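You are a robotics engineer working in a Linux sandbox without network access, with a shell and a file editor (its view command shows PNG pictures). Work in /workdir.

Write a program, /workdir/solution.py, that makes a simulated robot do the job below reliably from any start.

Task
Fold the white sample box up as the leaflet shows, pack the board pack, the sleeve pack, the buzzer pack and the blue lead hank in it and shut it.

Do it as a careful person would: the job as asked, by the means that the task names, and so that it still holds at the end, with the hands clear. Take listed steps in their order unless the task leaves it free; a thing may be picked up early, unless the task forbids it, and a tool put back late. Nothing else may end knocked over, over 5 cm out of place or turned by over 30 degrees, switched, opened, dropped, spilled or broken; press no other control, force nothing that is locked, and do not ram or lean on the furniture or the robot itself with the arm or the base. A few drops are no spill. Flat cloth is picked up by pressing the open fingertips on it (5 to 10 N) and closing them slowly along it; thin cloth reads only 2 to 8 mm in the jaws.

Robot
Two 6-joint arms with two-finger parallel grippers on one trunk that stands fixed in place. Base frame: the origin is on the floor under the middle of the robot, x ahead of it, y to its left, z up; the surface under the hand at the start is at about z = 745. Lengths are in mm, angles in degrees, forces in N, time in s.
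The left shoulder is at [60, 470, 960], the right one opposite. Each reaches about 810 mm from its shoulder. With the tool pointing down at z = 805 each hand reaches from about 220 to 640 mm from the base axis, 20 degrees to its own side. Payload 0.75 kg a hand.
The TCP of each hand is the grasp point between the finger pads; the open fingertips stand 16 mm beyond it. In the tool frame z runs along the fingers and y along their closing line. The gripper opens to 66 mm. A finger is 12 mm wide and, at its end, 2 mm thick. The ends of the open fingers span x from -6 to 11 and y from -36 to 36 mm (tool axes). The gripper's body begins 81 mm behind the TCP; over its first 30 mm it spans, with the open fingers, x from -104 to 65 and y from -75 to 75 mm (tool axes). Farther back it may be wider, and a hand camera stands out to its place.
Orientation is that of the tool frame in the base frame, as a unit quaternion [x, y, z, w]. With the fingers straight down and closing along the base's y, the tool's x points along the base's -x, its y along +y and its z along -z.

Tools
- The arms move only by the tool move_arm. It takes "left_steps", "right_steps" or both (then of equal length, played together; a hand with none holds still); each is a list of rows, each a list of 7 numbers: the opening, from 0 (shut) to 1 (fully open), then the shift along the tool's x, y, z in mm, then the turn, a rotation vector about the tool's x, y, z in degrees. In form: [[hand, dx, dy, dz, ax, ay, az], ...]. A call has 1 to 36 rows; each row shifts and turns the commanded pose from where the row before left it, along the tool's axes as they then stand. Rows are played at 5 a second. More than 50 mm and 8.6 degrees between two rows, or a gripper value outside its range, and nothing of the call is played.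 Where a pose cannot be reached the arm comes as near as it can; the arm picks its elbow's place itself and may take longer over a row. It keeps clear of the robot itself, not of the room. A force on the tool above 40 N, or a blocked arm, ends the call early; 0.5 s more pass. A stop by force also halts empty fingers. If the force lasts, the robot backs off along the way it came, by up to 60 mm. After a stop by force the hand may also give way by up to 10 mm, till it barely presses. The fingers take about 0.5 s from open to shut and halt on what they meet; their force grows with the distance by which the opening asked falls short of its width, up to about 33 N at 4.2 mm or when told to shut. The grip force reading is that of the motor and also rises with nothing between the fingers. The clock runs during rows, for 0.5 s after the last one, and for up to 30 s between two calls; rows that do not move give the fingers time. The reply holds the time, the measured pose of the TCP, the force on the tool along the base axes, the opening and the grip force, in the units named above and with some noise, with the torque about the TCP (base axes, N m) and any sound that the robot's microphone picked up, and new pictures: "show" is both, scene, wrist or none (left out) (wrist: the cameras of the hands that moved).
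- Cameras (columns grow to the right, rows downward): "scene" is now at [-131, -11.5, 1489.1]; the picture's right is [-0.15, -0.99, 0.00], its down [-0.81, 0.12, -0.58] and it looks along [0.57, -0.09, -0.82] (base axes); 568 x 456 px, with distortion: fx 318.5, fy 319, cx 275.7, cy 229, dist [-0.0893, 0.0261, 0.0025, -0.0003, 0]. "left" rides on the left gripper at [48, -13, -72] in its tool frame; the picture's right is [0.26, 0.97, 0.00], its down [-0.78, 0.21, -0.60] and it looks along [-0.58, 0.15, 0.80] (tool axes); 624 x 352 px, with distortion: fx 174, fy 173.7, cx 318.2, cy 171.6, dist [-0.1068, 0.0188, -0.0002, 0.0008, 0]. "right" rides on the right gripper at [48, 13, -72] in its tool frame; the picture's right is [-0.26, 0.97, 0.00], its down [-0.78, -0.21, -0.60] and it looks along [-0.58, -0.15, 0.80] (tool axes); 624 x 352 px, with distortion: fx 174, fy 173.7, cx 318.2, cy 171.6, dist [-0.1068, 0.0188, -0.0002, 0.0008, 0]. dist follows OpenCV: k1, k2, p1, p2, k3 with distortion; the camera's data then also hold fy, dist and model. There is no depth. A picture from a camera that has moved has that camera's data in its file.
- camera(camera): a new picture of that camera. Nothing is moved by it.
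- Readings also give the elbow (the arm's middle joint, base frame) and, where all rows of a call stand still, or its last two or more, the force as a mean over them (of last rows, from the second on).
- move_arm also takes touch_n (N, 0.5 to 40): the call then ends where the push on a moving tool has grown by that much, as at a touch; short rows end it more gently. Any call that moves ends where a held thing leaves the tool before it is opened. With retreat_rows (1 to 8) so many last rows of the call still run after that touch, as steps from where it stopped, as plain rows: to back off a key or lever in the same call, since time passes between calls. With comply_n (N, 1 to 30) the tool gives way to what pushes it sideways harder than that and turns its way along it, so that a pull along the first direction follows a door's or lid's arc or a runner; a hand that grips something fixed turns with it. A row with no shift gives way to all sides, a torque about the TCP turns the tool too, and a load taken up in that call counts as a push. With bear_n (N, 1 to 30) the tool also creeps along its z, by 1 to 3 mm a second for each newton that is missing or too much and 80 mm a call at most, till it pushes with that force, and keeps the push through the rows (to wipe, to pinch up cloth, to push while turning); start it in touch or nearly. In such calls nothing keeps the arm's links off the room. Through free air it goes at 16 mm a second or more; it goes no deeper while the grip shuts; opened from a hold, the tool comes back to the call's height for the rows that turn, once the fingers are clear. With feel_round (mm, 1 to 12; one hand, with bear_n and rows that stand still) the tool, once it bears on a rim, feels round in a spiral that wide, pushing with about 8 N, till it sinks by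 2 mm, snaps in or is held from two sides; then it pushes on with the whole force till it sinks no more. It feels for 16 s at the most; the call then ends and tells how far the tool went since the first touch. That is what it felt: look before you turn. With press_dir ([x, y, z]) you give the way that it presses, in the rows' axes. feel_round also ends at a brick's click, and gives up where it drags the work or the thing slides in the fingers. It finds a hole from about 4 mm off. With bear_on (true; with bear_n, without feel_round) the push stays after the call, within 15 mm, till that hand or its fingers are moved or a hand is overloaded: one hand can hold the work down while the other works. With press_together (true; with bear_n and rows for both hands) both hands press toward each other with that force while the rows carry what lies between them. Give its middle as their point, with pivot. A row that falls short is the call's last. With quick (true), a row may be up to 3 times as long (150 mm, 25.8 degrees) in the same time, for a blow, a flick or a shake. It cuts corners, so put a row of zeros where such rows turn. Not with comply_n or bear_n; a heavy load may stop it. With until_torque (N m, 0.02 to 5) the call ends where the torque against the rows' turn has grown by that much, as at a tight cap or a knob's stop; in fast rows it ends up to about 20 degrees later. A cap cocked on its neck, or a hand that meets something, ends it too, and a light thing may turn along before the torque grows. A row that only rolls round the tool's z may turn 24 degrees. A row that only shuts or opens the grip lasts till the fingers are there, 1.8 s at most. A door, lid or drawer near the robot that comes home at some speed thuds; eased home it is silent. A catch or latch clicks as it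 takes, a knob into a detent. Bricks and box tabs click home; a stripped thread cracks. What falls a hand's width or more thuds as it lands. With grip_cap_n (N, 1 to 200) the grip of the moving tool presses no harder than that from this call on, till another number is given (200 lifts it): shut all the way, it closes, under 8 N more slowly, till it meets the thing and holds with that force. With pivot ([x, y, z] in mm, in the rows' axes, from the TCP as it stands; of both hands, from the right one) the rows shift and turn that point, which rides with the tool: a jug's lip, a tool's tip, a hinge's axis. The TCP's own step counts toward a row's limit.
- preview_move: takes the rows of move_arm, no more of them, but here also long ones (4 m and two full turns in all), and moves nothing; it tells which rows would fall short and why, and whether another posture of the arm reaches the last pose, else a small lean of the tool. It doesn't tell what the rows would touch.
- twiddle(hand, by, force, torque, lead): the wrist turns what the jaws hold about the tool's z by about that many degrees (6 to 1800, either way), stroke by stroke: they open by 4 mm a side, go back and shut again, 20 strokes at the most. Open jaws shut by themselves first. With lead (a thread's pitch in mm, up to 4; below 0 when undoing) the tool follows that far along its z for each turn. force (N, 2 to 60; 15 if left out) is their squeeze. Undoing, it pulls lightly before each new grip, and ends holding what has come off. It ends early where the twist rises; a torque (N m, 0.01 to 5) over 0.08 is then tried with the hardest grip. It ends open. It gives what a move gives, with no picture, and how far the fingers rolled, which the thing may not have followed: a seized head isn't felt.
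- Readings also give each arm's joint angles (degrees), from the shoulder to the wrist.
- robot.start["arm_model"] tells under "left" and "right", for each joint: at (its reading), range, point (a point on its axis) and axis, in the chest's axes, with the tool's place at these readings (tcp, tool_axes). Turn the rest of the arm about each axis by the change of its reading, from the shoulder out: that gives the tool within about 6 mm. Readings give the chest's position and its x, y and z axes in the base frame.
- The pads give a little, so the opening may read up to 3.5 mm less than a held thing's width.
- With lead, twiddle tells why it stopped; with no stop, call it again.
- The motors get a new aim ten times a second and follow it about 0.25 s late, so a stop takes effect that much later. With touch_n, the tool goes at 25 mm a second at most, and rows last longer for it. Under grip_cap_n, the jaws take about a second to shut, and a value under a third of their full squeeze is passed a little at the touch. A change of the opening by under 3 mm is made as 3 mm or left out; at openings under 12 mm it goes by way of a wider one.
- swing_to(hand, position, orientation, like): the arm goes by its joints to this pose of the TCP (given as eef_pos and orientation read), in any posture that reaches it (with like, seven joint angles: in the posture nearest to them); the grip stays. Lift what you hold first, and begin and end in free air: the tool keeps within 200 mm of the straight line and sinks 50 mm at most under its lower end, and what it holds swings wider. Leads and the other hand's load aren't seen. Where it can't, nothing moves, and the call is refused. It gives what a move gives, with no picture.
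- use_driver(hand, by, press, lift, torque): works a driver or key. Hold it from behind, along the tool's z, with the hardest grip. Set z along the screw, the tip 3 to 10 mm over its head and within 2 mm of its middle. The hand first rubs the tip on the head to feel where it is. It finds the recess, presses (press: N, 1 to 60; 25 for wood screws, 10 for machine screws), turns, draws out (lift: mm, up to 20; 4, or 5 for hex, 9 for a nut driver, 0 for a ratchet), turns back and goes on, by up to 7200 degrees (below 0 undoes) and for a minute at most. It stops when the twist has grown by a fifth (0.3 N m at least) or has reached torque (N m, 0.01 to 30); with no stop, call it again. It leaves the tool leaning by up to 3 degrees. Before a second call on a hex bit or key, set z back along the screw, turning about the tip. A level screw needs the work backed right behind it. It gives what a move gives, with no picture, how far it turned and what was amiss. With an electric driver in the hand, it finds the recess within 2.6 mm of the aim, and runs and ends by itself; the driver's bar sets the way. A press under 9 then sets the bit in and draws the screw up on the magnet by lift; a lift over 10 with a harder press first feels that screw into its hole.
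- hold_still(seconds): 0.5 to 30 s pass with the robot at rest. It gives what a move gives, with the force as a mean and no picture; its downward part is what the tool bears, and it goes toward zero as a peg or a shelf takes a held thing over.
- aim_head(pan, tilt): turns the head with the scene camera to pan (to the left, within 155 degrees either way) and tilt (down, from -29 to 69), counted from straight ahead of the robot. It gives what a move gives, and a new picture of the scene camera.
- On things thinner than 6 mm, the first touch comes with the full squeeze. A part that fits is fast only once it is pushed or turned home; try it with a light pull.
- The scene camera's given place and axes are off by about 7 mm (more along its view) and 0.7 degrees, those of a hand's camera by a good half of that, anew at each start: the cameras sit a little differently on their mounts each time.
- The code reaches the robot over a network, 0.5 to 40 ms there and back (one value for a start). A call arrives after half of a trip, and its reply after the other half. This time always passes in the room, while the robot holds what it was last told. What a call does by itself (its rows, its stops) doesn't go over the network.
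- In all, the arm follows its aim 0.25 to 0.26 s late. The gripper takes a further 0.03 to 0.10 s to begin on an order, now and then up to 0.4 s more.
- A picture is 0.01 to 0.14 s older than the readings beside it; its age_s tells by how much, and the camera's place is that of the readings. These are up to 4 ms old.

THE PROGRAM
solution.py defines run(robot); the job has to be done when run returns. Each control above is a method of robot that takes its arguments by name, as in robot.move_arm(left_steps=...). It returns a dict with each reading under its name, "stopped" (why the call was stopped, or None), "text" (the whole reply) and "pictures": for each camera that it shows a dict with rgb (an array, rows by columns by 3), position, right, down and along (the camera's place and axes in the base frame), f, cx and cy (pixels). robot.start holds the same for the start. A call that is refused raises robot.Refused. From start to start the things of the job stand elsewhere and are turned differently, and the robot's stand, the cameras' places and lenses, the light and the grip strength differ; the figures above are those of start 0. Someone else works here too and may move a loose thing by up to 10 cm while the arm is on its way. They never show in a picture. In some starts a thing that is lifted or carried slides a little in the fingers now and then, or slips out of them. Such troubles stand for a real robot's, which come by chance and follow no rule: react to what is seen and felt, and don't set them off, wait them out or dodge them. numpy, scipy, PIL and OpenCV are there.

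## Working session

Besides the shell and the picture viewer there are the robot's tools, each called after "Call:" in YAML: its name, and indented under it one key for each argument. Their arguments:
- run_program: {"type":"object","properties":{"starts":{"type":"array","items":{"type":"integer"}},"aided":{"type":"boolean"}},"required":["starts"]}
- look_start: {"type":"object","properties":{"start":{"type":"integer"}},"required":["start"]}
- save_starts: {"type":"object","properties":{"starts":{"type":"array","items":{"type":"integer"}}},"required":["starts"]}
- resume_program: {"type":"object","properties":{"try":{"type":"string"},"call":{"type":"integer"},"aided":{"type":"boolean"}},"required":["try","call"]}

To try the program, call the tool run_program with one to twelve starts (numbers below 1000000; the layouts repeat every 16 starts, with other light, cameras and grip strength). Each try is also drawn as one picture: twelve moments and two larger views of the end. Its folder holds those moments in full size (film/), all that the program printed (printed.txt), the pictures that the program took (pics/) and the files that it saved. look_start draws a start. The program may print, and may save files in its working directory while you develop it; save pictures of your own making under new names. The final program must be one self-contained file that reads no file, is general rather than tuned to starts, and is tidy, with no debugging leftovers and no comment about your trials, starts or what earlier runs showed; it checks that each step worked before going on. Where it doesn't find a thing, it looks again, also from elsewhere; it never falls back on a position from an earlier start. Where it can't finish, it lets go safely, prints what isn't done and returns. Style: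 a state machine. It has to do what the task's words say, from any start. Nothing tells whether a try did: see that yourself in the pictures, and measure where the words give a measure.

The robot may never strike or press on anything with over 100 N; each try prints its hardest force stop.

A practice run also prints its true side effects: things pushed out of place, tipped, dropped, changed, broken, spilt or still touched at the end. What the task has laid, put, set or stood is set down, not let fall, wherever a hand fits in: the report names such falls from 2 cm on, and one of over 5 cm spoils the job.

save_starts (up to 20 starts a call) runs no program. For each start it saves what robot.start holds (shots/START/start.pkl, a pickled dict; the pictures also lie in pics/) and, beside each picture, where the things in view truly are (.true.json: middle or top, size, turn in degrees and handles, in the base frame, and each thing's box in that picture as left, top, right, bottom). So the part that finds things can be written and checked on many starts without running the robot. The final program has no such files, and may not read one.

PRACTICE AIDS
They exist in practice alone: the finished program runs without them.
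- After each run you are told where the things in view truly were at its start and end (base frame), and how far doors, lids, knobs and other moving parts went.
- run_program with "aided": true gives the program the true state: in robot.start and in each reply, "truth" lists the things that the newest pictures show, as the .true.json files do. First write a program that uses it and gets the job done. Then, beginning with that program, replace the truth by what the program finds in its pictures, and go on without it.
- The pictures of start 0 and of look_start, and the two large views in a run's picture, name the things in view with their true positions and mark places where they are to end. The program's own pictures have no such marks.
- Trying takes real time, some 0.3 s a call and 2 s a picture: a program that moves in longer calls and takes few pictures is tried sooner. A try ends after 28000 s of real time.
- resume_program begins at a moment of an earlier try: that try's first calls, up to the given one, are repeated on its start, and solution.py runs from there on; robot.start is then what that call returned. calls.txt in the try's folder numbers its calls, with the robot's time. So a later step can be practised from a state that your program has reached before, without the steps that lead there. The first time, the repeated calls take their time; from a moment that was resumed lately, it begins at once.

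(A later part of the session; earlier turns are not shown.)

Call:
run_program:
  starts: [2]
  aided: true

```text
start 2: the program ran to its end; ended at 229 s after 111 calls; force stops 0; side effects: none; picture: runs/044_start2/film.png
truly, at the start (base frame, mm): white sample box middle [463.0, 227.0, 746.0], turned 8.0 degrees; board pack middle [607.0, -44.0, 755.0], turned -72.0 degrees; white sample box inside top [463.0, 229.0, 748.0], turned 8.0 degrees; sleeve pack middle [318.0, -6.0, 754.0], turned -167.0 degrees; buzzer pack middle [394.0, -221.0, 754.0], turned 146.0 degrees; blue lead hank middle [426.0, -139.0, 755.0], turned -144.0 degrees; white sample box left front ear middle [366.0, 107.0, 746.0], turned to -0.0 degrees (shut 90.0, open 0.0); white sample box left side middle [352.0, 211.0, 746.0], turned to 0.0 degrees (shut 90.0, open 0.0); white sample box front wall middle [477.0, 123.0, 746.0], turned to -0.0 degrees (shut 90.0, open 0.0); white sample box left back ear middle [338.0, 315.0, 746.0], turned to 0.0 degrees (shut 90.0, open 0.0); white sample box wall top middle [481.0, 94.0, 746.0], turned to -0.0 degrees (shut 90.0, open 0.0); white sample box inner wall middle [485.0, 66.0, 746.0], turned to -0.0 degrees (shut 90.0, open 0.0); white sample box back wall middle [448.0, 331.0, 746.0], turned to -0.0 degrees (shut 90.0, open 0.0); white sample box right front ear middle [588.0, 138.0, 746.0], turned to -0.0 degrees (shut 90.0, open 0.0); white sample box left lid wing middle [334.0, 418.0, 746.0], turned to 0.0 degrees (shut 90.0, open 0.0); white sample box right side middle [574.0, 242.0, 746.0], turned to 0.0 degrees (shut 90.0, open 0.0)
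truly, at the end (base frame, mm): white sample box middle [380.0, 201.0, 747.0], turned 0.0 degrees; board pack middle [339.0, -274.0, 755.0], turned 1.0 degrees; white sample box inside top [380.0, 202.0, 748.0], turned 0.0 degrees; sleeve pack middle [499.0, -204.0, 754.0], turned 174.0 degrees; buzzer pack middle [394.0, -221.0, 754.0], turned 146.0 degrees; blue lead hank middle [485.0, -268.0, 755.0], turned -179.0 degrees; white sample box right side middle [473.0, 201.0, 771.0], turned to 75.0 degrees (shut 90.0, open 0.0); white sample box right back ear middle [473.0, 305.0, 771.0], turned to 0.3 degrees (shut 90.0, open 0.0); white sample box right front ear middle [473.0, 96.0, 771.0], turned to 0.2 degrees (shut 90.0, open 0.0); white sample box back wall middle [380.0, 305.0, 747.0], turned to -0.0 degrees (shut 90.0, open 0.0); white sample box front wall middle [380.0, 96.0, 747.0], turned to 0.4 degrees (shut 90.0, open 0.0); white sample box left side middle [286.0, 200.0, 771.0], turned to 73.8 degrees (shut 90.0, open 0.0); white sample box wall top middle [380.0, 67.0, 747.0], turned to -0.0 degrees (shut 90.0, open 0.0); white sample box left back ear middle [286.0, 305.0, 771.0], turned to 0.1 degrees (shut 90.0, open 0.0); white sample box right lid wing middle [481.0, 408.0, 747.0], turned to 0.1 degrees (shut 90.0, open 0.0); white sample box inner wall middle [380.0, 39.0, 747.0], turned to -0.0 degrees (shut 90.0, open 0.0)
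truly, parts that move: white sample box left front ear turns from 90 (shut) to 0 (open) degrees: -0 at the start, -0.1 to -0 on the way, -0.1 at the end; white sample box left side turns from 90 (shut) to 0 (open) degrees: 0 at the start, 0 to 130.7 on the way, 73.8 at the end; white sample box front wall turns from 90 (shut) to 0 (open) degrees: -0 at the start, -0.2 to 0.6 on the way, 0.4 at the end; white sample box left back ear turns from 90 (shut) to 0 (open) degrees: 0 at the start, 0 to 0.1 on the way, 0.1 at the end; white sample box wall top turns from 90 (shut) to 0 (open) degrees: -0 at the start, -0.1 to -0 on the way, -0 at the end; white sample box inner wall turns from 90 (shut) to 0 (open) degrees: -0 at the start, -0.1 to -0 on the way, -0 at the end; white sample box back wall turns from 90 (shut) to 0 (open) degrees: -0 at the start, -0.4 to 0.2 on the way, -0 at the end; white sample box right front ear turns from 90 (shut) to 0 (open) degrees: -0 at the start, -0 to 0.5 on the way, 0.2 at the end
ended at square t 229 calls 111 real 116
```

```bash
cd /workdir; cat $(ls -d runs/* | tail -1)/log.txt | cut -c1-190
```

```text
[1] park:728 l [289.9 429.  215.5] lag [ 0.1  1.  -0.5] o 66.1 F [11. -4.  3.]
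[1] park:728 r [ 290.  -430.9  214.9] lag [-0.   0.9  0.1] o 66.1 F [11.  3.  3.]
[2] overview:792 SEE scene (304, 1) [453.5 248.1   9.5] err [-9.5 21.2  1.5] 
== calibrate: call 3 t=5
[4] overview:792 SEE scene (296, 1) [453.6 248.2   9.5] err [-9.4 21.3  1.5] 
[5] calibrate_arm:804 l [ -1.9  -6.9 137.2] lag [ 0.6 -1.2  2.8] o 66.1 F [-11.   7.   1.]
[7] calibrate_arm:804 l [ 37.9 -19.   77.3] lag [-0.1 -1.6  2.7] o 66.1 F [ 3. -2.  4.]
[9] calibrate_arm:804 l [-49.9  44.3  80.8] lag [ 2.2 -0.8 -0.9] o 66.1 F [ 8. -2. -7.]
[11] calibrate_arm:804 l [16.8 44.1 80.5] lag [-0.6 -0.6 -0.5] o 66.1 F [-10.   9.   1.]
[13] calibrate_arm:804 l [ -8.6 -51.9  79.8] lag [-0.6  0.1  0.1] o 66.1 F [12. -8. -5.]
[14] calibrate:1035 CAL [(144, 1), (191, 2), (134, 1), (130, 0), (129, 2)] [-0.7 -0.3  0.1  1.4 -0.4 -0.9] [-3.   4.8  7.3] z 0.0 glare [0.1] [464.3 229.1   8.5] err [1.3 2.1 0.6] 
[15] park:728 l [-143.7  222.8  216.1] lag [ 1.1  1.7 -1.1] o 66.1 F [12. -4.  1.]
[16] calibrate_arm:804 r [ -36.7 -165.   136.3] lag [ 0.9 -0.6  3.6] o 66.1 F [-20. -28.  -3.]
[18] calibrate_arm:804 r [   8.1 -138.2   72.5] lag [-0.2  1.3  7.5] o 66.1 F [6. 8. 4.]
[20] calibrate_arm:804 r [ -71.  -202.8   77.8] lag [2.2 2.9 2.2] o 66.1 F [ 0.  2. -6.]
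[22] calibrate_arm:804 r [  -2.  -191.9   79. ] lag [-1.1 -0.3  0.9] o 66.1 F [ -5. -10.   3.]
[24] calibrate_arm:804 r [ -37.5 -101.4   78.3] lag [-0.4  0.3  1.6] o 66.1 F [-19. -26.   2.]
[25] calibrate:1035 CAL [(267, 1), (106, 4), (225, 4), (107, 14), (168, 6)] [-1.8 -0.3  0.   4.7  2.6  2.3] [-0.7  1.7 -5. ] z 0.2 glare [0.] [461.1 227.7   7.8] err [-1.9  0.7 -0.2] 
[26] park:728 r [-259.2 -629.4  215.6] lag [ 0.4  1.  -0.8] o 66.1 F [12.  2.  2.]
[27] calibrate:1037 SEE scene (321, 1) [461.1 227.7   7.8] err [-1.9  0.8 -0.2] 
== clear: call 28 t=66
[29] overview:792 SEE scene (316, 2) [460.9 227.8   7.8] err [-2.1  0.9 -0.2] 
    board  0.64 at [604.5 -44.5] 105 err [-2.5 -0.5] -3 tilt 0 z 755.0
    buzzer 0.36 at [ 392. -222.] 142 err [-2. -1.] -4 tilt 0 z 754.0
    blue l 0.50 at [ 419.5 -139.5] 30 err [-6.5 -0.5] -6 tilt 0 z 755.0
    sleeve 0.56 at [317.  -7.] 15 err [-1. -1.] 2 tilt 0 z 754.0
[30] pick:885 r [ -89.1 -358.8   84. ] lag [-1.6  0.5  0.9] o 66.1 F [-13. -14.   1.]
    blue l 0.55 at [ 422. -140.] 36 err [-4. -1.] 0 tilt 0 z 755.0
[32] pick:898 r [ -88.9 -359.3   36.2] lag [ 0.5  0.1 -0.4] o 66.1 F [3. 4. 5.]
[33] pick:899 r [ -88.7 -359.3    3.9] lag [ 0.4  0.2 -0.1] o 66.1 F [2. 3. 5.]
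[34] pick:902 r [ -90.  -360.6    1.4] lag [1.6 1.5 2.5] o 35.0 F [-0.  0.  5.]
[35] put:919 r [ -52.5 -494.2   27.4] lag [ 1.1 -1.2  0.4] o 35.0 F [10.  6. -7.]
[36] put:922 r [ -53.7 -494.8   10.8] lag [ 2.2 -0.6  1. ] o 35.0 F [-2. -1.  4.]
[37] put:923 r [ -48.8 -493.9    0.6] lag [-0.4 -2.  -0.7] o 35.0 F [3. 3. 6.]
[38] put:924 r [ -52.2 -493.6   36.1] lag [ 0.8 -1.8 -0.3] o 42.9 F [ 6.  2. -7.]
[39] pick:885 r [-173.9 -215.    85.2] lag [-0.5  1.8 -0.4] o 66.1 F [-10. -21.  -0.]
    sleeve 0.54 at [315.  -6.] 14 err [-3.  0.] 0 tilt 0 z 754.0
[41] pick:898 r [-176.5 -213.2   36.6] lag [ 0.3  1.3 -0.8] o 66.1 F [3. 4. 6.]
[42] pick:899 r [-178.3 -213.     1.5] lag [2.1 1.1 2.3] o 66.1 F [-2. -6.  5.]
[43] pick:902 r [-178.1 -211.     0.8] lag [ 1.9 -0.9  3. ] o 38.8 F [-2. -5.  5.]
[44] put:919 r [ -12.9 -409.8   24.7] lag [ 3.4 -0.5  3.2] o 38.8 F [-16. -11.   3.]
[45] put:922 r [ -11.  -410.7    9.2] lag [1.5 0.4 2.6] o 38.8 F [2. 2. 4.]
[46] put:923 r [  -8.2 -409.9    0.6] lag [ 0.2  0.1 -0.8] o 38.8 F [-0. -1.  9.]
[47] put:924 r [ -11.7 -410.2   32.8] lag [ 2.2 -0.1  3. ] o 46.7 F [ 1. -0. -7.]
[48] pick:885 r [ 105.9 -288.9   83. ] lag [-0.5 -0.3  1.8] o 65.7 F [-12. -11.   2.]
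    board  0.38 at [604.  -49.5] 108 err [-3.  -5.5] 0 tilt 0 z 755.0
[50] drag:871 r [  98.9 -297.1   29. ] lag [ 0.8 -1.   2.8] o 21.7 F [7. 5. 4.]
[51] drag:872 r [  -0.9 -386.3   49.3] lag [1.  0.7 0.5] o 21.7 F [-2. -2. -8.]
[52] pick:885 r [   3.  -381.9   84.2] lag [1.6 0.3 0.7] o 65.7 F [-21. -17.  -1.]
    board  0.63 at [ 515.1 -144.1] 108 err [-5.9  0.9] 0 tilt 0 z 755.0
[54] pick:898 r [   2.  -374.8   36.8] lag [ 1.4 -1.1 -0.9] o 65.7 F [5. 3. 5.]
[55] pick:899 r [   1.9 -374.8    3.8] lag [ 1.5 -1.   0. ] o 65.7 F [2. 1. 4.]
[56] pick:902 r [   0.9 -375.1    1.8] lag [ 2.5 -0.7  2. ] o 41.0 F [-0.  0.  4.]
[57] put:919 r [-194.3 -473.1   27. ] lag [-0.8 -2.7  0.8] o 41.0 F [10.  8. -7.]
[58] put:922 r [-194.1 -474.    11.7] lag [-1.  -1.8  0.1] o 41.0 F [3. 2. 4.]
[59] put:923 r [-196.2 -477.    -0.5] lag [ 0.1 -0.6  0.3] o 41.0 F [2. 2. 6.]
[60] put:924 r [-196.6 -475.9   35.2] lag [1.6 0.1 0.6] o 49.0 F [ -2.  -3. -10.]
[61] park:728 r [-258.3 -627.1  215.1] lag [-0.  -1.5 -0.3] o 66.1 F [12.  4.  2.]
[62] overview:792 SEE scene (313, 2) [461.  227.7   7.8] err [-2.   0.8 -0.2] 
    board  0.70 at [ 337.  -274.5] 0 err [-2.  -0.5] -1 tilt 0 z 755.0
    buzzer 0.36 at [ 392. -222.] 142 err [-2. -1.] -4 tilt 0 z 754.0
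    blue l 0.46 at [ 479.5 -269.5] 0 err [-5.5 -1.5] -1 tilt 0 z 755.0
    sleeve 0.56 at [ 497. -207.] 172 err [-2. -3.] -2 tilt 0 z 754.0
== sides: call 63 t=135
[64] sides:1086 SEE scene (317, 2) [460.8 227.8   7.8] err [-2.1  0.8 -0.2] 
[65] raise_side:1067 l [-75.8  12.   58.9] lag [-0.7 -2.  -0.9] o 66.1 F [ 2. -0.  6.]
[66] raise_side:1069 SEE left (126, 0) [461.1 230.3   7.6] err [-1.9  3.3 -0.4] ls=1/0
[67] stroke:981 l [-76.   10.1  15. ] lag [-0.  -0.1  0. ] o 66.1 F [ 4. -1.  5.]
[68] stroke:982 l [-76.7  11.4   4.5] lag [ 1.8 -1.4 -1.5] o 58.5 F [-8. -4. 20.]
[69] stroke:989 l [-66.3   5.9   4.9] lag [-10.2   4.1  -0.3] o 52.8 F [-22.   8.  29.]
[70] stroke:992 l [-80.8   9.7  16.9] lag [0.3 0.3 0.4] o 66.1 F [11. -7. -7.]
[71] raise_side:1067 l [-76.1   9.   56.8] lag [-0.4  1.   1.2] o 66.1 F [12. -8. -6.]
[72] raise_side:1069 SEE left (116, 1) [460.  230.9   7.2] err [-1.   1.5 -0.3] ls=23/24
[73] stroke:981 l [-71.4  10.9  15.3] lag [-0.4 -0.9 -0.3] o 66.1 F [ 3. -2.  6.]
[74] stroke:982 l [-72.1  11.5   4.2] lag [ 1.3 -1.5 -1.2] o 57.0 F [-6. -3. 20.]
[75] stroke:989 l [-58.5   6.2   4. ] lag [-15.3   3.8   0.5] o 40.7 F [-13.   5.  22.]
[76] stroke:992 l [-80.9   9.3  17. ] lag [0.4 0.7 0.3] o 66.1 F [12. -6. -7.]
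[77] raise_side:1067 l [-76.9  10.4  57.9] lag [ 0.4 -0.4  0.1] o 66.1 F [10. -6. -6.]
[78] raise_side:1069 SEE left (118, 1) [449.3 231.6   5.9] err [-0.7  1.2 -0.5] ls=47/48
[79] fold_over:998 l [-76.    9.6  14.9] lag [-0.5  0.4  0.1] o 66.1 F [ 3. -1.  5.]
[80] fold_over:999 l [-77.5  11.    4.6] lag [ 1.  -1.  -1.6] o 66.1 F [ 0.  2. 14.]
[81] fold_over:1000 l [-89.9   9.2   4.5] lag [ 5.7  0.8 -1.5] o 1.9 F [-7. -1. 17.]
[82] fold_over:1005 l [-81.1   7.7   5.3] lag [-3.4  2.3 -0.8] o 1.9 F [-12.   4.  15.]
[84] fold_over:1007 l [-84.3   9.1   5.7] lag [-0.2  0.9  0.3] o 1.9 F [ 9. -6. -9.]
[85] carry:818 l [-146.5  -11.3    6.3] lag [0.  0.2 0.6] o 1.9 F [ 9. -7. -7.]
[86] sides:1095 l [-62.8   8.7  76. ] lag [0.3 1.3 2. ] o 52.1 F [-2.  1. -9.]
[87] sides:1098 SEE left (101, 1) [385.1 199.8   0.3] err [-0.7  2.6 -0.3] ls=74/75
[88] raise_side:1067 l [73.6 12.1 53.6] lag [ 2.9 -2.1  4.4] o 65.7 F [-7.  4.  4.]
[89] raise_side:1069 SEE left (96, 2) [384.7 196.9   0.4] err [-1.1 -0.3 -0.3] rs=1/0 ls=74/75
[90] stroke:981 l [77.4  8.3 13.7] lag [-1.4  1.7  1.3] o 65.7 F [-14.  10.   5.]
[91] stroke:982 l [76.6  8.6  3.8] lag [-1.6  1.4 -0.8] o 60.0 F [20. -7. 17.]
[92] stroke:989 l [68.9  7.4 -1.7] lag [6.1 2.6 6.3] o 41.0 F [ 8.  2. 17.]
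[93] stroke:992 l [81.6 10.  18.3] lag [-1.1  0.  -1. ] o 65.7 F [-14.   9.   2.]
[94] raise_side:1067 l [76.4  9.7 57.6] lag [0.1 0.3 0.4] o 65.7 F [-15.  10.   0.]
[95] raise_side:1069 SEE left (93, 0) [380.8 197.8   0.6] err [-1.4  0.2 -0.2] rs=19/19 rbe=0/1 ls=74/74
[96] stroke:981 l [73.8  9.6 15.4] lag [-0.7  0.4 -0.4] o 65.7 F [ 3. -2.  5.]
[97] stroke:982 l [73.  10.3  3.7] lag [-0.9 -0.3 -0.7] o 60.0 F [20. -6. 16.]
[98] stroke:989 l [67.   5.6  2.3] lag [5.1 4.4 2.2] o 43.3 F [10. -0. 20.]
[99] stroke:992 l [80.5 10.3 17.9] lag [-0.  -0.3 -0.5] o 66.1 F [-12.   9.   3.]
[100] raise_side:1067 l [75.7  9.2 58.3] lag [ 0.8  0.8 -0.3] o 66.1 F [-15.   9.   1.]
[101] raise_side:1069 SEE left (84, 1) [372.3 196.3   1.5] err [-1.3  0.1 -0.2] rs=37/37 rbe=0/1 ls=74/74
[102] fold_over:998 l [75.5  9.6 15.6] lag [ 1.   0.4 -0.6] o 66.1 F [ 3. -3.  5.]
[103] fold_over:999 l [75.9 10.6  3.8] lag [ 0.6 -0.6 -0.8] o 66.1 F [-2.  0. 14.]
[104] fold_over:1000 l [87.1 11.   4. ] lag [-3. -1. -1.] o 2.3 F [14. -8. 12.]
[105] fold_over:1005 l [83.5 10.4  3.4] lag [ 1.  -0.4  1. ] o 2.3 F [1. 1. 9.]
[107] fold_over:1007 l [87.9  9.1 11.5] lag [-3.4  0.9 -5.5] o 1.9 F [-6.  4. -5.]
[108] carry:818 l [90.6 16.5  8.9] lag [-1.4 -0.3 -2. ] o 1.9 F [-11.   7.   4.]
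[109] sides:1095 l [63.7 11.5 78.5] lag [-1.2 -1.5 -0.5] o 52.4 F [-2.  1. -8.]
[110] sides:1098 SEE left (79, 0) [378.3 199.4  -0.1] err [-1.5 -1.4 -0.3] rs=74/75 ls=74/74
== square: call 111 t=229
```

```bash
cd /workdir && wc -l src/*.py dev/*.py && cat src/a_base.py src/c_motion.py
```

```text
   117 src/a_base.py
   417 src/b_model.py
   203 src/c_motion.py
   194 src/d_bench.py
   171 src/e_job.py
    12 src/z_run.py
   128 dev/arm.py
    58 dev/calib.py
     9 dev/cam.py
    99 dev/dryrun.py
    20 dev/exp20.py
    26 dev/exp23.py
     7 dev/exp25.py
    29 dev/exp31.py
    25 dev/exp37.py
    13 dev/exp38.py
    43 dev/fit1.py
    27 dev/fit2.py
    13 dev/fit3.py
   134 dev/h.py
   183 dev/h_old.py
    30 dev/kin.py
   191 dev/ops.py
    15 dev/plot.py
    19 dev/t1.py
    11 dev/t10.py
    10 dev/t11.py
    11 dev/t12.py
     9 dev/t13.py
    11 dev/t14.py
    10 dev/t15.py
    29 dev/t2.py
    37 dev/t3.py
    31 dev/t4.py
    17 dev/t5.py
    25 dev/t6.py
    27 dev/t7.py
    27 dev/t8.py
    30 dev/t9.py
    18 dev/vis.py
  2486 total
import contextlib
import copy
from collections import namedtuple

import numpy as np
import cv2
from scipy.ndimage import map_coordinates
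from scipy.spatial.transform import Rotation

rad, deg, norm = np.radians, np.degrees, np.linalg.norm
TABLE = 745.0


class Trouble(Exception):
    """A step did not come off."""


# ---------------------------------------------------------------- geometry

def V(*a):
    return np.array(a, float)


EX, EY, EZ = np.eye(3)


def unit(v):
    return np.asarray(v, float) / norm(v)


def turn(v):
    """Rotation matrix of a rotation vector."""
    return cv2.Rodrigues(np.asarray(v, float))[0]


def rotvec(R):
    return Rotation.from_matrix(R).as_rotvec()


def ry(a):
    c, s = np.cos(a), np.sin(a)
    return np.array([[c, 0, s], [0, 1, 0], [-s, 0, c]])


def rz(a):
    c, s = np.cos(a), np.sin(a)
    return np.array([[c, -s, 0], [s, c, 0], [0, 0, 1]])


def wrap(a):
    return (a + np.pi) % (2 * np.pi) - np.pi


def tool(z, x=None, y=None):
    """Tool axes with the fingers along z and the x or y axis as near as may be to the one given."""
    z = unit(z)
    x = unit(np.cross(y, z)) if x is None else unit(V(*x) - z * (z @ x))
    return np.c_[x, np.cross(z, x), z]


DOWN = tool(-EZ, x=-EX)

# ---------------------------------------------------------------- arm kinematics

SIDE = {'left': 1, 'right': -1}
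UPPER, CRANK, FORE, HAND = np.hypot(300, 60), np.arctan2(60, 300), 300.0, 199.7
LOW = rad([-173, -102, 6, -172, -103, -172])
HIGH = rad([173, 68, 170, 172, 124, 172])


def shoulder(hand):
    return V(60, 470 * SIDE[hand], 960)


def chain(hand, q):
    """TCP, tool axes, and a point and the direction of each joint's axis."""
    s, o = SIDE[hand], shoulder(hand)
    R0 = rz(-s * q[0])
    elbow = o + (R0 @ ry(q[1] + CRANK))[:, 2] * UPPER
    R1 = R0 @ ry(q[1] + q[2])
    wrist = elbow + R1[:, 2] * FORE
    R2 = R1 @ rz(-s * q[3])
    R = R2 @ ry(q[4]) @ rz(-s * q[5])
    points = np.array([o, o, elbow, wrist, wrist, wrist])
    axes = np.array([-s * EZ, R0[:, 1], R0[:, 1], -s * R1[:, 2], R2[:, 1], -s * R[:, 2]])
    return wrist + R[:, 2] * HAND, R, points, axes


def forward(hand, q):
    return chain(hand, q)[:2]


def inverse(hand, p, R, near=None):
    """The joint angles for a pose (nearest to `near`, else with the wrist bent down), or None if it is too far off."""
    s = SIDE[hand]
    w = p - R[:, 2] * HAND - shoulder(hand)
    r = np.hypot(w[0], w[1])
    d = np.hypot(r, w[2])
    if not 50 < d < UPPER + FORE - 0.5:
        return None
    az, slope = np.arctan2(w[1], w[0]), np.arctan2(r, w[2])
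    q1 = slope - np.arccos((UPPER ** 2 + d * d - FORE ** 2) / (2 * UPPER * d)) - CRANK
    q2 = slope + np.arccos((FORE ** 2 + d * d - UPPER ** 2) / (2 * FORE * d)) - q1
    M = (rz(az) @ ry(q1 + q2)).T @ R
    q4 = np.arccos(np.clip(M[2, 2], -1, 1))
    q3, q5 = np.arctan2(M[1, 2], M[0, 2]), np.arctan2(M[2, 1], -M[2, 0])
    both = [V(-s * az, q1, q2, wrap(-s * q3 + k * np.pi), (1 - 2 * k) * q4, wrap(-s * q5 + k * np.pi))
            for k in (0, 1)]
    return both[0] if near is None else min(both, key=lambda q: np.abs(q - near).sum())


def read_joints(reply, hand):
    q = rad(np.delete(np.array(reply[hand + '_joint angles'], float), 2))
    R = Rotation.from_quat(reply[hand + '_orientation']).as_matrix()
    finer = inverse(hand, V(*reply[hand + '_eef_pos']), R, q)
    return finer if finer is not None and np.abs(finer - q).max() < rad(0.3) else q


# ---------------------------------------------------------------- moving the soft arms

TCP, TIP, JAW = V(0, 0, 0), V(0, 0, 16), 66.0
SAG = rad([0, .114, .101, .124, .327, 0])           # per N m of weight
PLAY = rad([.156, .467, .183, .136, .203, .167])    # by which friction holds a joint back
PLAY_LOADED = rad([0, .08, .069, .175, .021, 0])    # more of it, per N m of load
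STIFFNESS = V(70, 265, 227, 78, 37, 10)             # N m / rad

# A way puts the point `tip` of the tool at `point`; what it leaves out stays as it was.
Way = namedtuple('Way', 'point axes opening push tip', defaults=(None,) * 5)
Step = namedtuple('Step', 'q opening push tip')


def dwell(rows, **change):
    return [Way(**change)] + [Way()] * (rows - 1)


class Frame(namedtuple('Frame', 'axes origin')):
    """A frame in which ways are laid out."""

    def point(self, *local):
        return self.origin + self.axes @ V(*local)

    def local(self, point):
        return (point - self.origin) @ self.axes

    def way(self, point=None, axes=None, opening=None, push=None, tip=None):
        return Way(None if point is None else self.point(*point), None if axes is None else self.axes @ axes,
                   opening, None if push is None else self.axes @ (push * np.ones(3)), tip)


class Arm:
    """An arm's state, and the rows that take it along a way in spite of its sag and friction."""

    def __init__(self, hand, belief, reply):
        self.hand, self.belief = hand, belief
        self.read(reply)
        self.goal = Step(self.q, JAW, np.zeros(3), TIP)
        self.lean, self.command, self.doubt = np.zeros(6), self.aim(self.goal, 0), 1.0

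    def read(self, reply):
        self.q = read_joints(reply, self.hand)
        self.opening = reply[self.hand + '_opening']

    def pose(self, q, tip=TIP):
        p, R = forward(self.hand, q + self.belief[self.hand + ' joints'])
        return p + R @ tip, R

    def where(self, tip=TIP):
        return self.pose(self.q, tip)[0]

    def lag(self):
        """From where the working point is to where it should be."""
        return self.pose(self.goal.q, self.goal.tip)[0] - self.where(self.goal.tip)

    def solve(self, point, axes, tip=TIP, near=None):
        """The joint readings that put `tip` at a point, or None."""
        error = self.belief[self.hand + ' joints']
        q = inverse(self.hand, point - axes @ tip, axes, near)
        return None if q is None or (q - error < LOW).any() or (q - error > HIGH).any() else q - error

    def reaches(self, point, axes, tip=TIP):
        q = self.solve(point, axes, tip)
        return q is not None and q[2] > rad(28) and q[1] < rad(66) and np.abs(q[3:]).max() < rad(165)

    def eased(self, point, axes, tip=TIP):
        """The axes, leant away from the shoulder as little as brings the point within easy reach."""
        across = unit(np.cross(point - shoulder(self.hand), EZ))
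        for lean in rad(np.arange(0, 80, 3)):
            if self.reaches(point, turn(across * lean) @ axes, tip):
                return turn(across * lean) @ axes
        raise Trouble(f'the {self.hand} arm does not reach {np.round(point)}')

    def give(self, step):
        """How far the joints yield under a step's push."""
        p, R, points, axes = chain(self.hand, step.q)
        return np.cross(axes, p + R @ step.tip - points) @ step.push * 1e-3 / STIFFNESS

    def aim(self, step, lean):
        """The pose to command so that the arm comes to rest at a step, pushing as it says."""
        p, R, points, axes = chain(self.hand, step.q)
        weight = np.zeros(6)
        for mass, centre, n in ((1.0, (points[0] + points[2]) / 2, 2), (0.9, (points[2] + points[3]) / 2, 4),
                                (0.9, points[3] + R[:, 2] * 90, 6)):
            weight[:n] += 9.81e-3 * mass * (np.cross(centre - points[:n], -EZ) * axes[:n]).sum(1)
        give = self.give(step)
        friction = PLAY + PLAY_LOADED * np.abs(weight - give * STIFFNESS)
        return forward(self.hand, step.q - SAG * weight + friction * lean + give)

    def rows(self, steps):
        rows = []
        for step in steps:
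            self.lean = np.clip(self.lean + (step.q - self.goal.q + 0.4 * self.give(step)) / rad(0.06), -1, 1)
            self.goal = step
            (p0, R0), (p1, R1) = self.command, self.aim(step, self.lean)
            shift, twist = R0.T @ (p1 - p0), rotvec(R0.T @ R1)
            k = min(1, 49.5 / (norm(shift) + 1e-9), rad(8.5) / (norm(twist) + 1e-9))
            rows.append(np.r_[np.clip(step.opening / JAW, 0, 1), k * shift, deg(k * twist)].tolist())
            self.command = p0 + R0 @ shift * k, R0 @ turn(twist * k)
        return rows

    def learn(self, gain):
        """At rest in free air: infer from where the arm is what command it is following."""
        (p0, R0), (p1, R1) = self.command, self.aim(self.goal._replace(q=self.q), self.lean)
        self.command = p0 + gain * (p1 - p0), R0 @ turn(gain * rotvec(R0.T @ R1))

    def line(self, ways, pace=20.0, swing=5.0, start=None):
        """Steps along straight lines through the ways, of at most `pace` mm and `swing` degrees."""
        last, steps = start or self.goal, []
        for way in ways:
            tip = way.tip if way.tip is not None else last.tip if way.point is None else TIP
            p, R = self.pose(last.q, tip)
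            point = p if way.point is None else way.point
            twist = np.zeros(3) if way.axes is None else rotvec(R.T @ way.axes)
            opening = last.opening if way.opening is None else way.opening
            push, before = last.push if way.push is None else way.push * np.ones(3), last.push
            n = int(max(1, np.ceil(norm(point - p) / pace - 0.01), np.ceil(deg(norm(twist)) / swing - 0.01)))
            for k in np.arange(1, n + 1) / n:
                q = last.q if way.point is None else self.solve(p + (point - p) * k, R @ turn(twist * k), tip, last.q)
                if q is None or np.abs(q - last.q).max() > rad(40):
                    raise Trouble(f'the {self.hand} arm does not reach {np.round(point)}')
                last = Step(q, opening, before + (push - before) * k, tip)
                steps.append(last)
        return steps

    def swing(self, q, opening, last, floor):
        """Steps straight through joint space, raised wherever the fingertips would pass under `floor`."""
        poses = [self.pose(last.q + (q - last.q) * k) for k in np.linspace(0, 1, 13)]
        need = [max(norm(b[0] - a[0]) / 36, deg(norm(rotvec(a[1].T @ b[1]))) / 7.2) for a, b in zip(poses, poses[1:])]
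        n = int(max(1, np.ceil(12 * max(need)), np.ceil(np.abs(q - last.q).max() / rad(10))))
        floor, steps = min(floor, poses[0][0][2], poses[-1][0][2]), []
        for k in np.arange(1, n + 1) / n:
            between = last.q + (q - last.q) * k
            p, R = self.pose(between)
            raised = self.solve(p + EZ * max(0, floor - p[2]), R, TIP, between)
            steps.append(Step(between if raised is None else raised, opening, np.zeros(3), TIP))
        return steps

    def route(self, way, height):
        """Steps up to a height over the table, across, and down to a way."""
        tip, steps = TIP if way.tip is None else way.tip, []
        p, R = self.pose(self.goal.q)
        if p[2] < TABLE + height - 5:
            up = V(*p[:2], TABLE + height)
            steps = self.line([Way(up, self.eased(up, R), push=0)])
        last, top = ([self.goal] + steps)[-1], V(*way.point[:2], max(way.point[2], TABLE + height))
        q = self.solve(top, self.eased(top, way.axes, tip), tip)
        steps += self.swing(q, last.opening if way.opening is None else way.opening, last, TABLE + height)
        return steps + self.line([way], start=steps[-1])


class Rig:
    """Both arms and the cameras."""

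    def __init__(self, robot):
        self.robot, self.belief = robot, Belief()
        self.arms = {hand: Arm(hand, self.belief, robot.start) for hand in SIDE}
        self.left, self.right = self.arms.values()
        self.heard = ''

    def take(self, reply):
        for arm in self.arms.values():
            arm.read(reply)
        self.heard += str(reply.get('heard') or '')
        return reply

    def play(self, plans, free=False, **options):
        """Play steps, given for one arm or both; `free` says that they end touching nothing."""
        n = max(map(len, plans.values()))
        plans = {arm: [steps[(i * len(steps) - 1) // n] for i in range(1, n + 1)] for arm, steps in plans.items()}
        for i in range(0, n, 36):
            reply = self.take(self.robot.move_arm(
                **{arm.hand + '_steps': arm.rows(steps[i:i + 36]) for arm, steps in plans.items()}, **options))
            short = [key for key in reply if 'out of reach' in key]
            if reply['stopped'] or short:
                for arm in plans:
                    arm.goal = arm.goal._replace(q=arm.q, push=np.zeros(3))
                    arm.learn(1)
                    arm.doubt = 1.0
                raise Trouble(f'a move ended early: {reply["stopped"] or reply[short[0]]}')
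        for arm in plans if free else ():
            arm.learn(arm.doubt)
            arm.doubt = max(0.3, arm.doubt / (1 + arm.doubt))

    def move(self, arm, *ways, pace=20.0, swing=5.0, **options):
        self.play({arm: arm.line(ways, pace, swing)}, **options)

    def travel(self, arm, way, height=80, **options):
        self.play({arm: arm.route(way, height)}, free=True, **options)

    def park(self, *arms, height=110):
        """Take arms out of the head camera's view of the table."""
        self.play({arm: arm.route(Way(V(290, 430 * SIDE[arm.hand], 960), DOWN, JAW), height) for arm in arms},
                  free=True, grip_cap_n=200)

    def wait(self, seconds):
        self.take(self.robot.hold_still(seconds=seconds))

    def look(self, name, aim=None):
        """A new picture; with `aim`, the head is first turned to that pan and tilt."""
        reply = self.robot.camera(camera=name) if aim is None else self.robot.aim_head(pan=aim[0], tilt=aim[1])
        return View(name, reply['pictures'][name], self.arms[name].q if name in self.arms else None)
```

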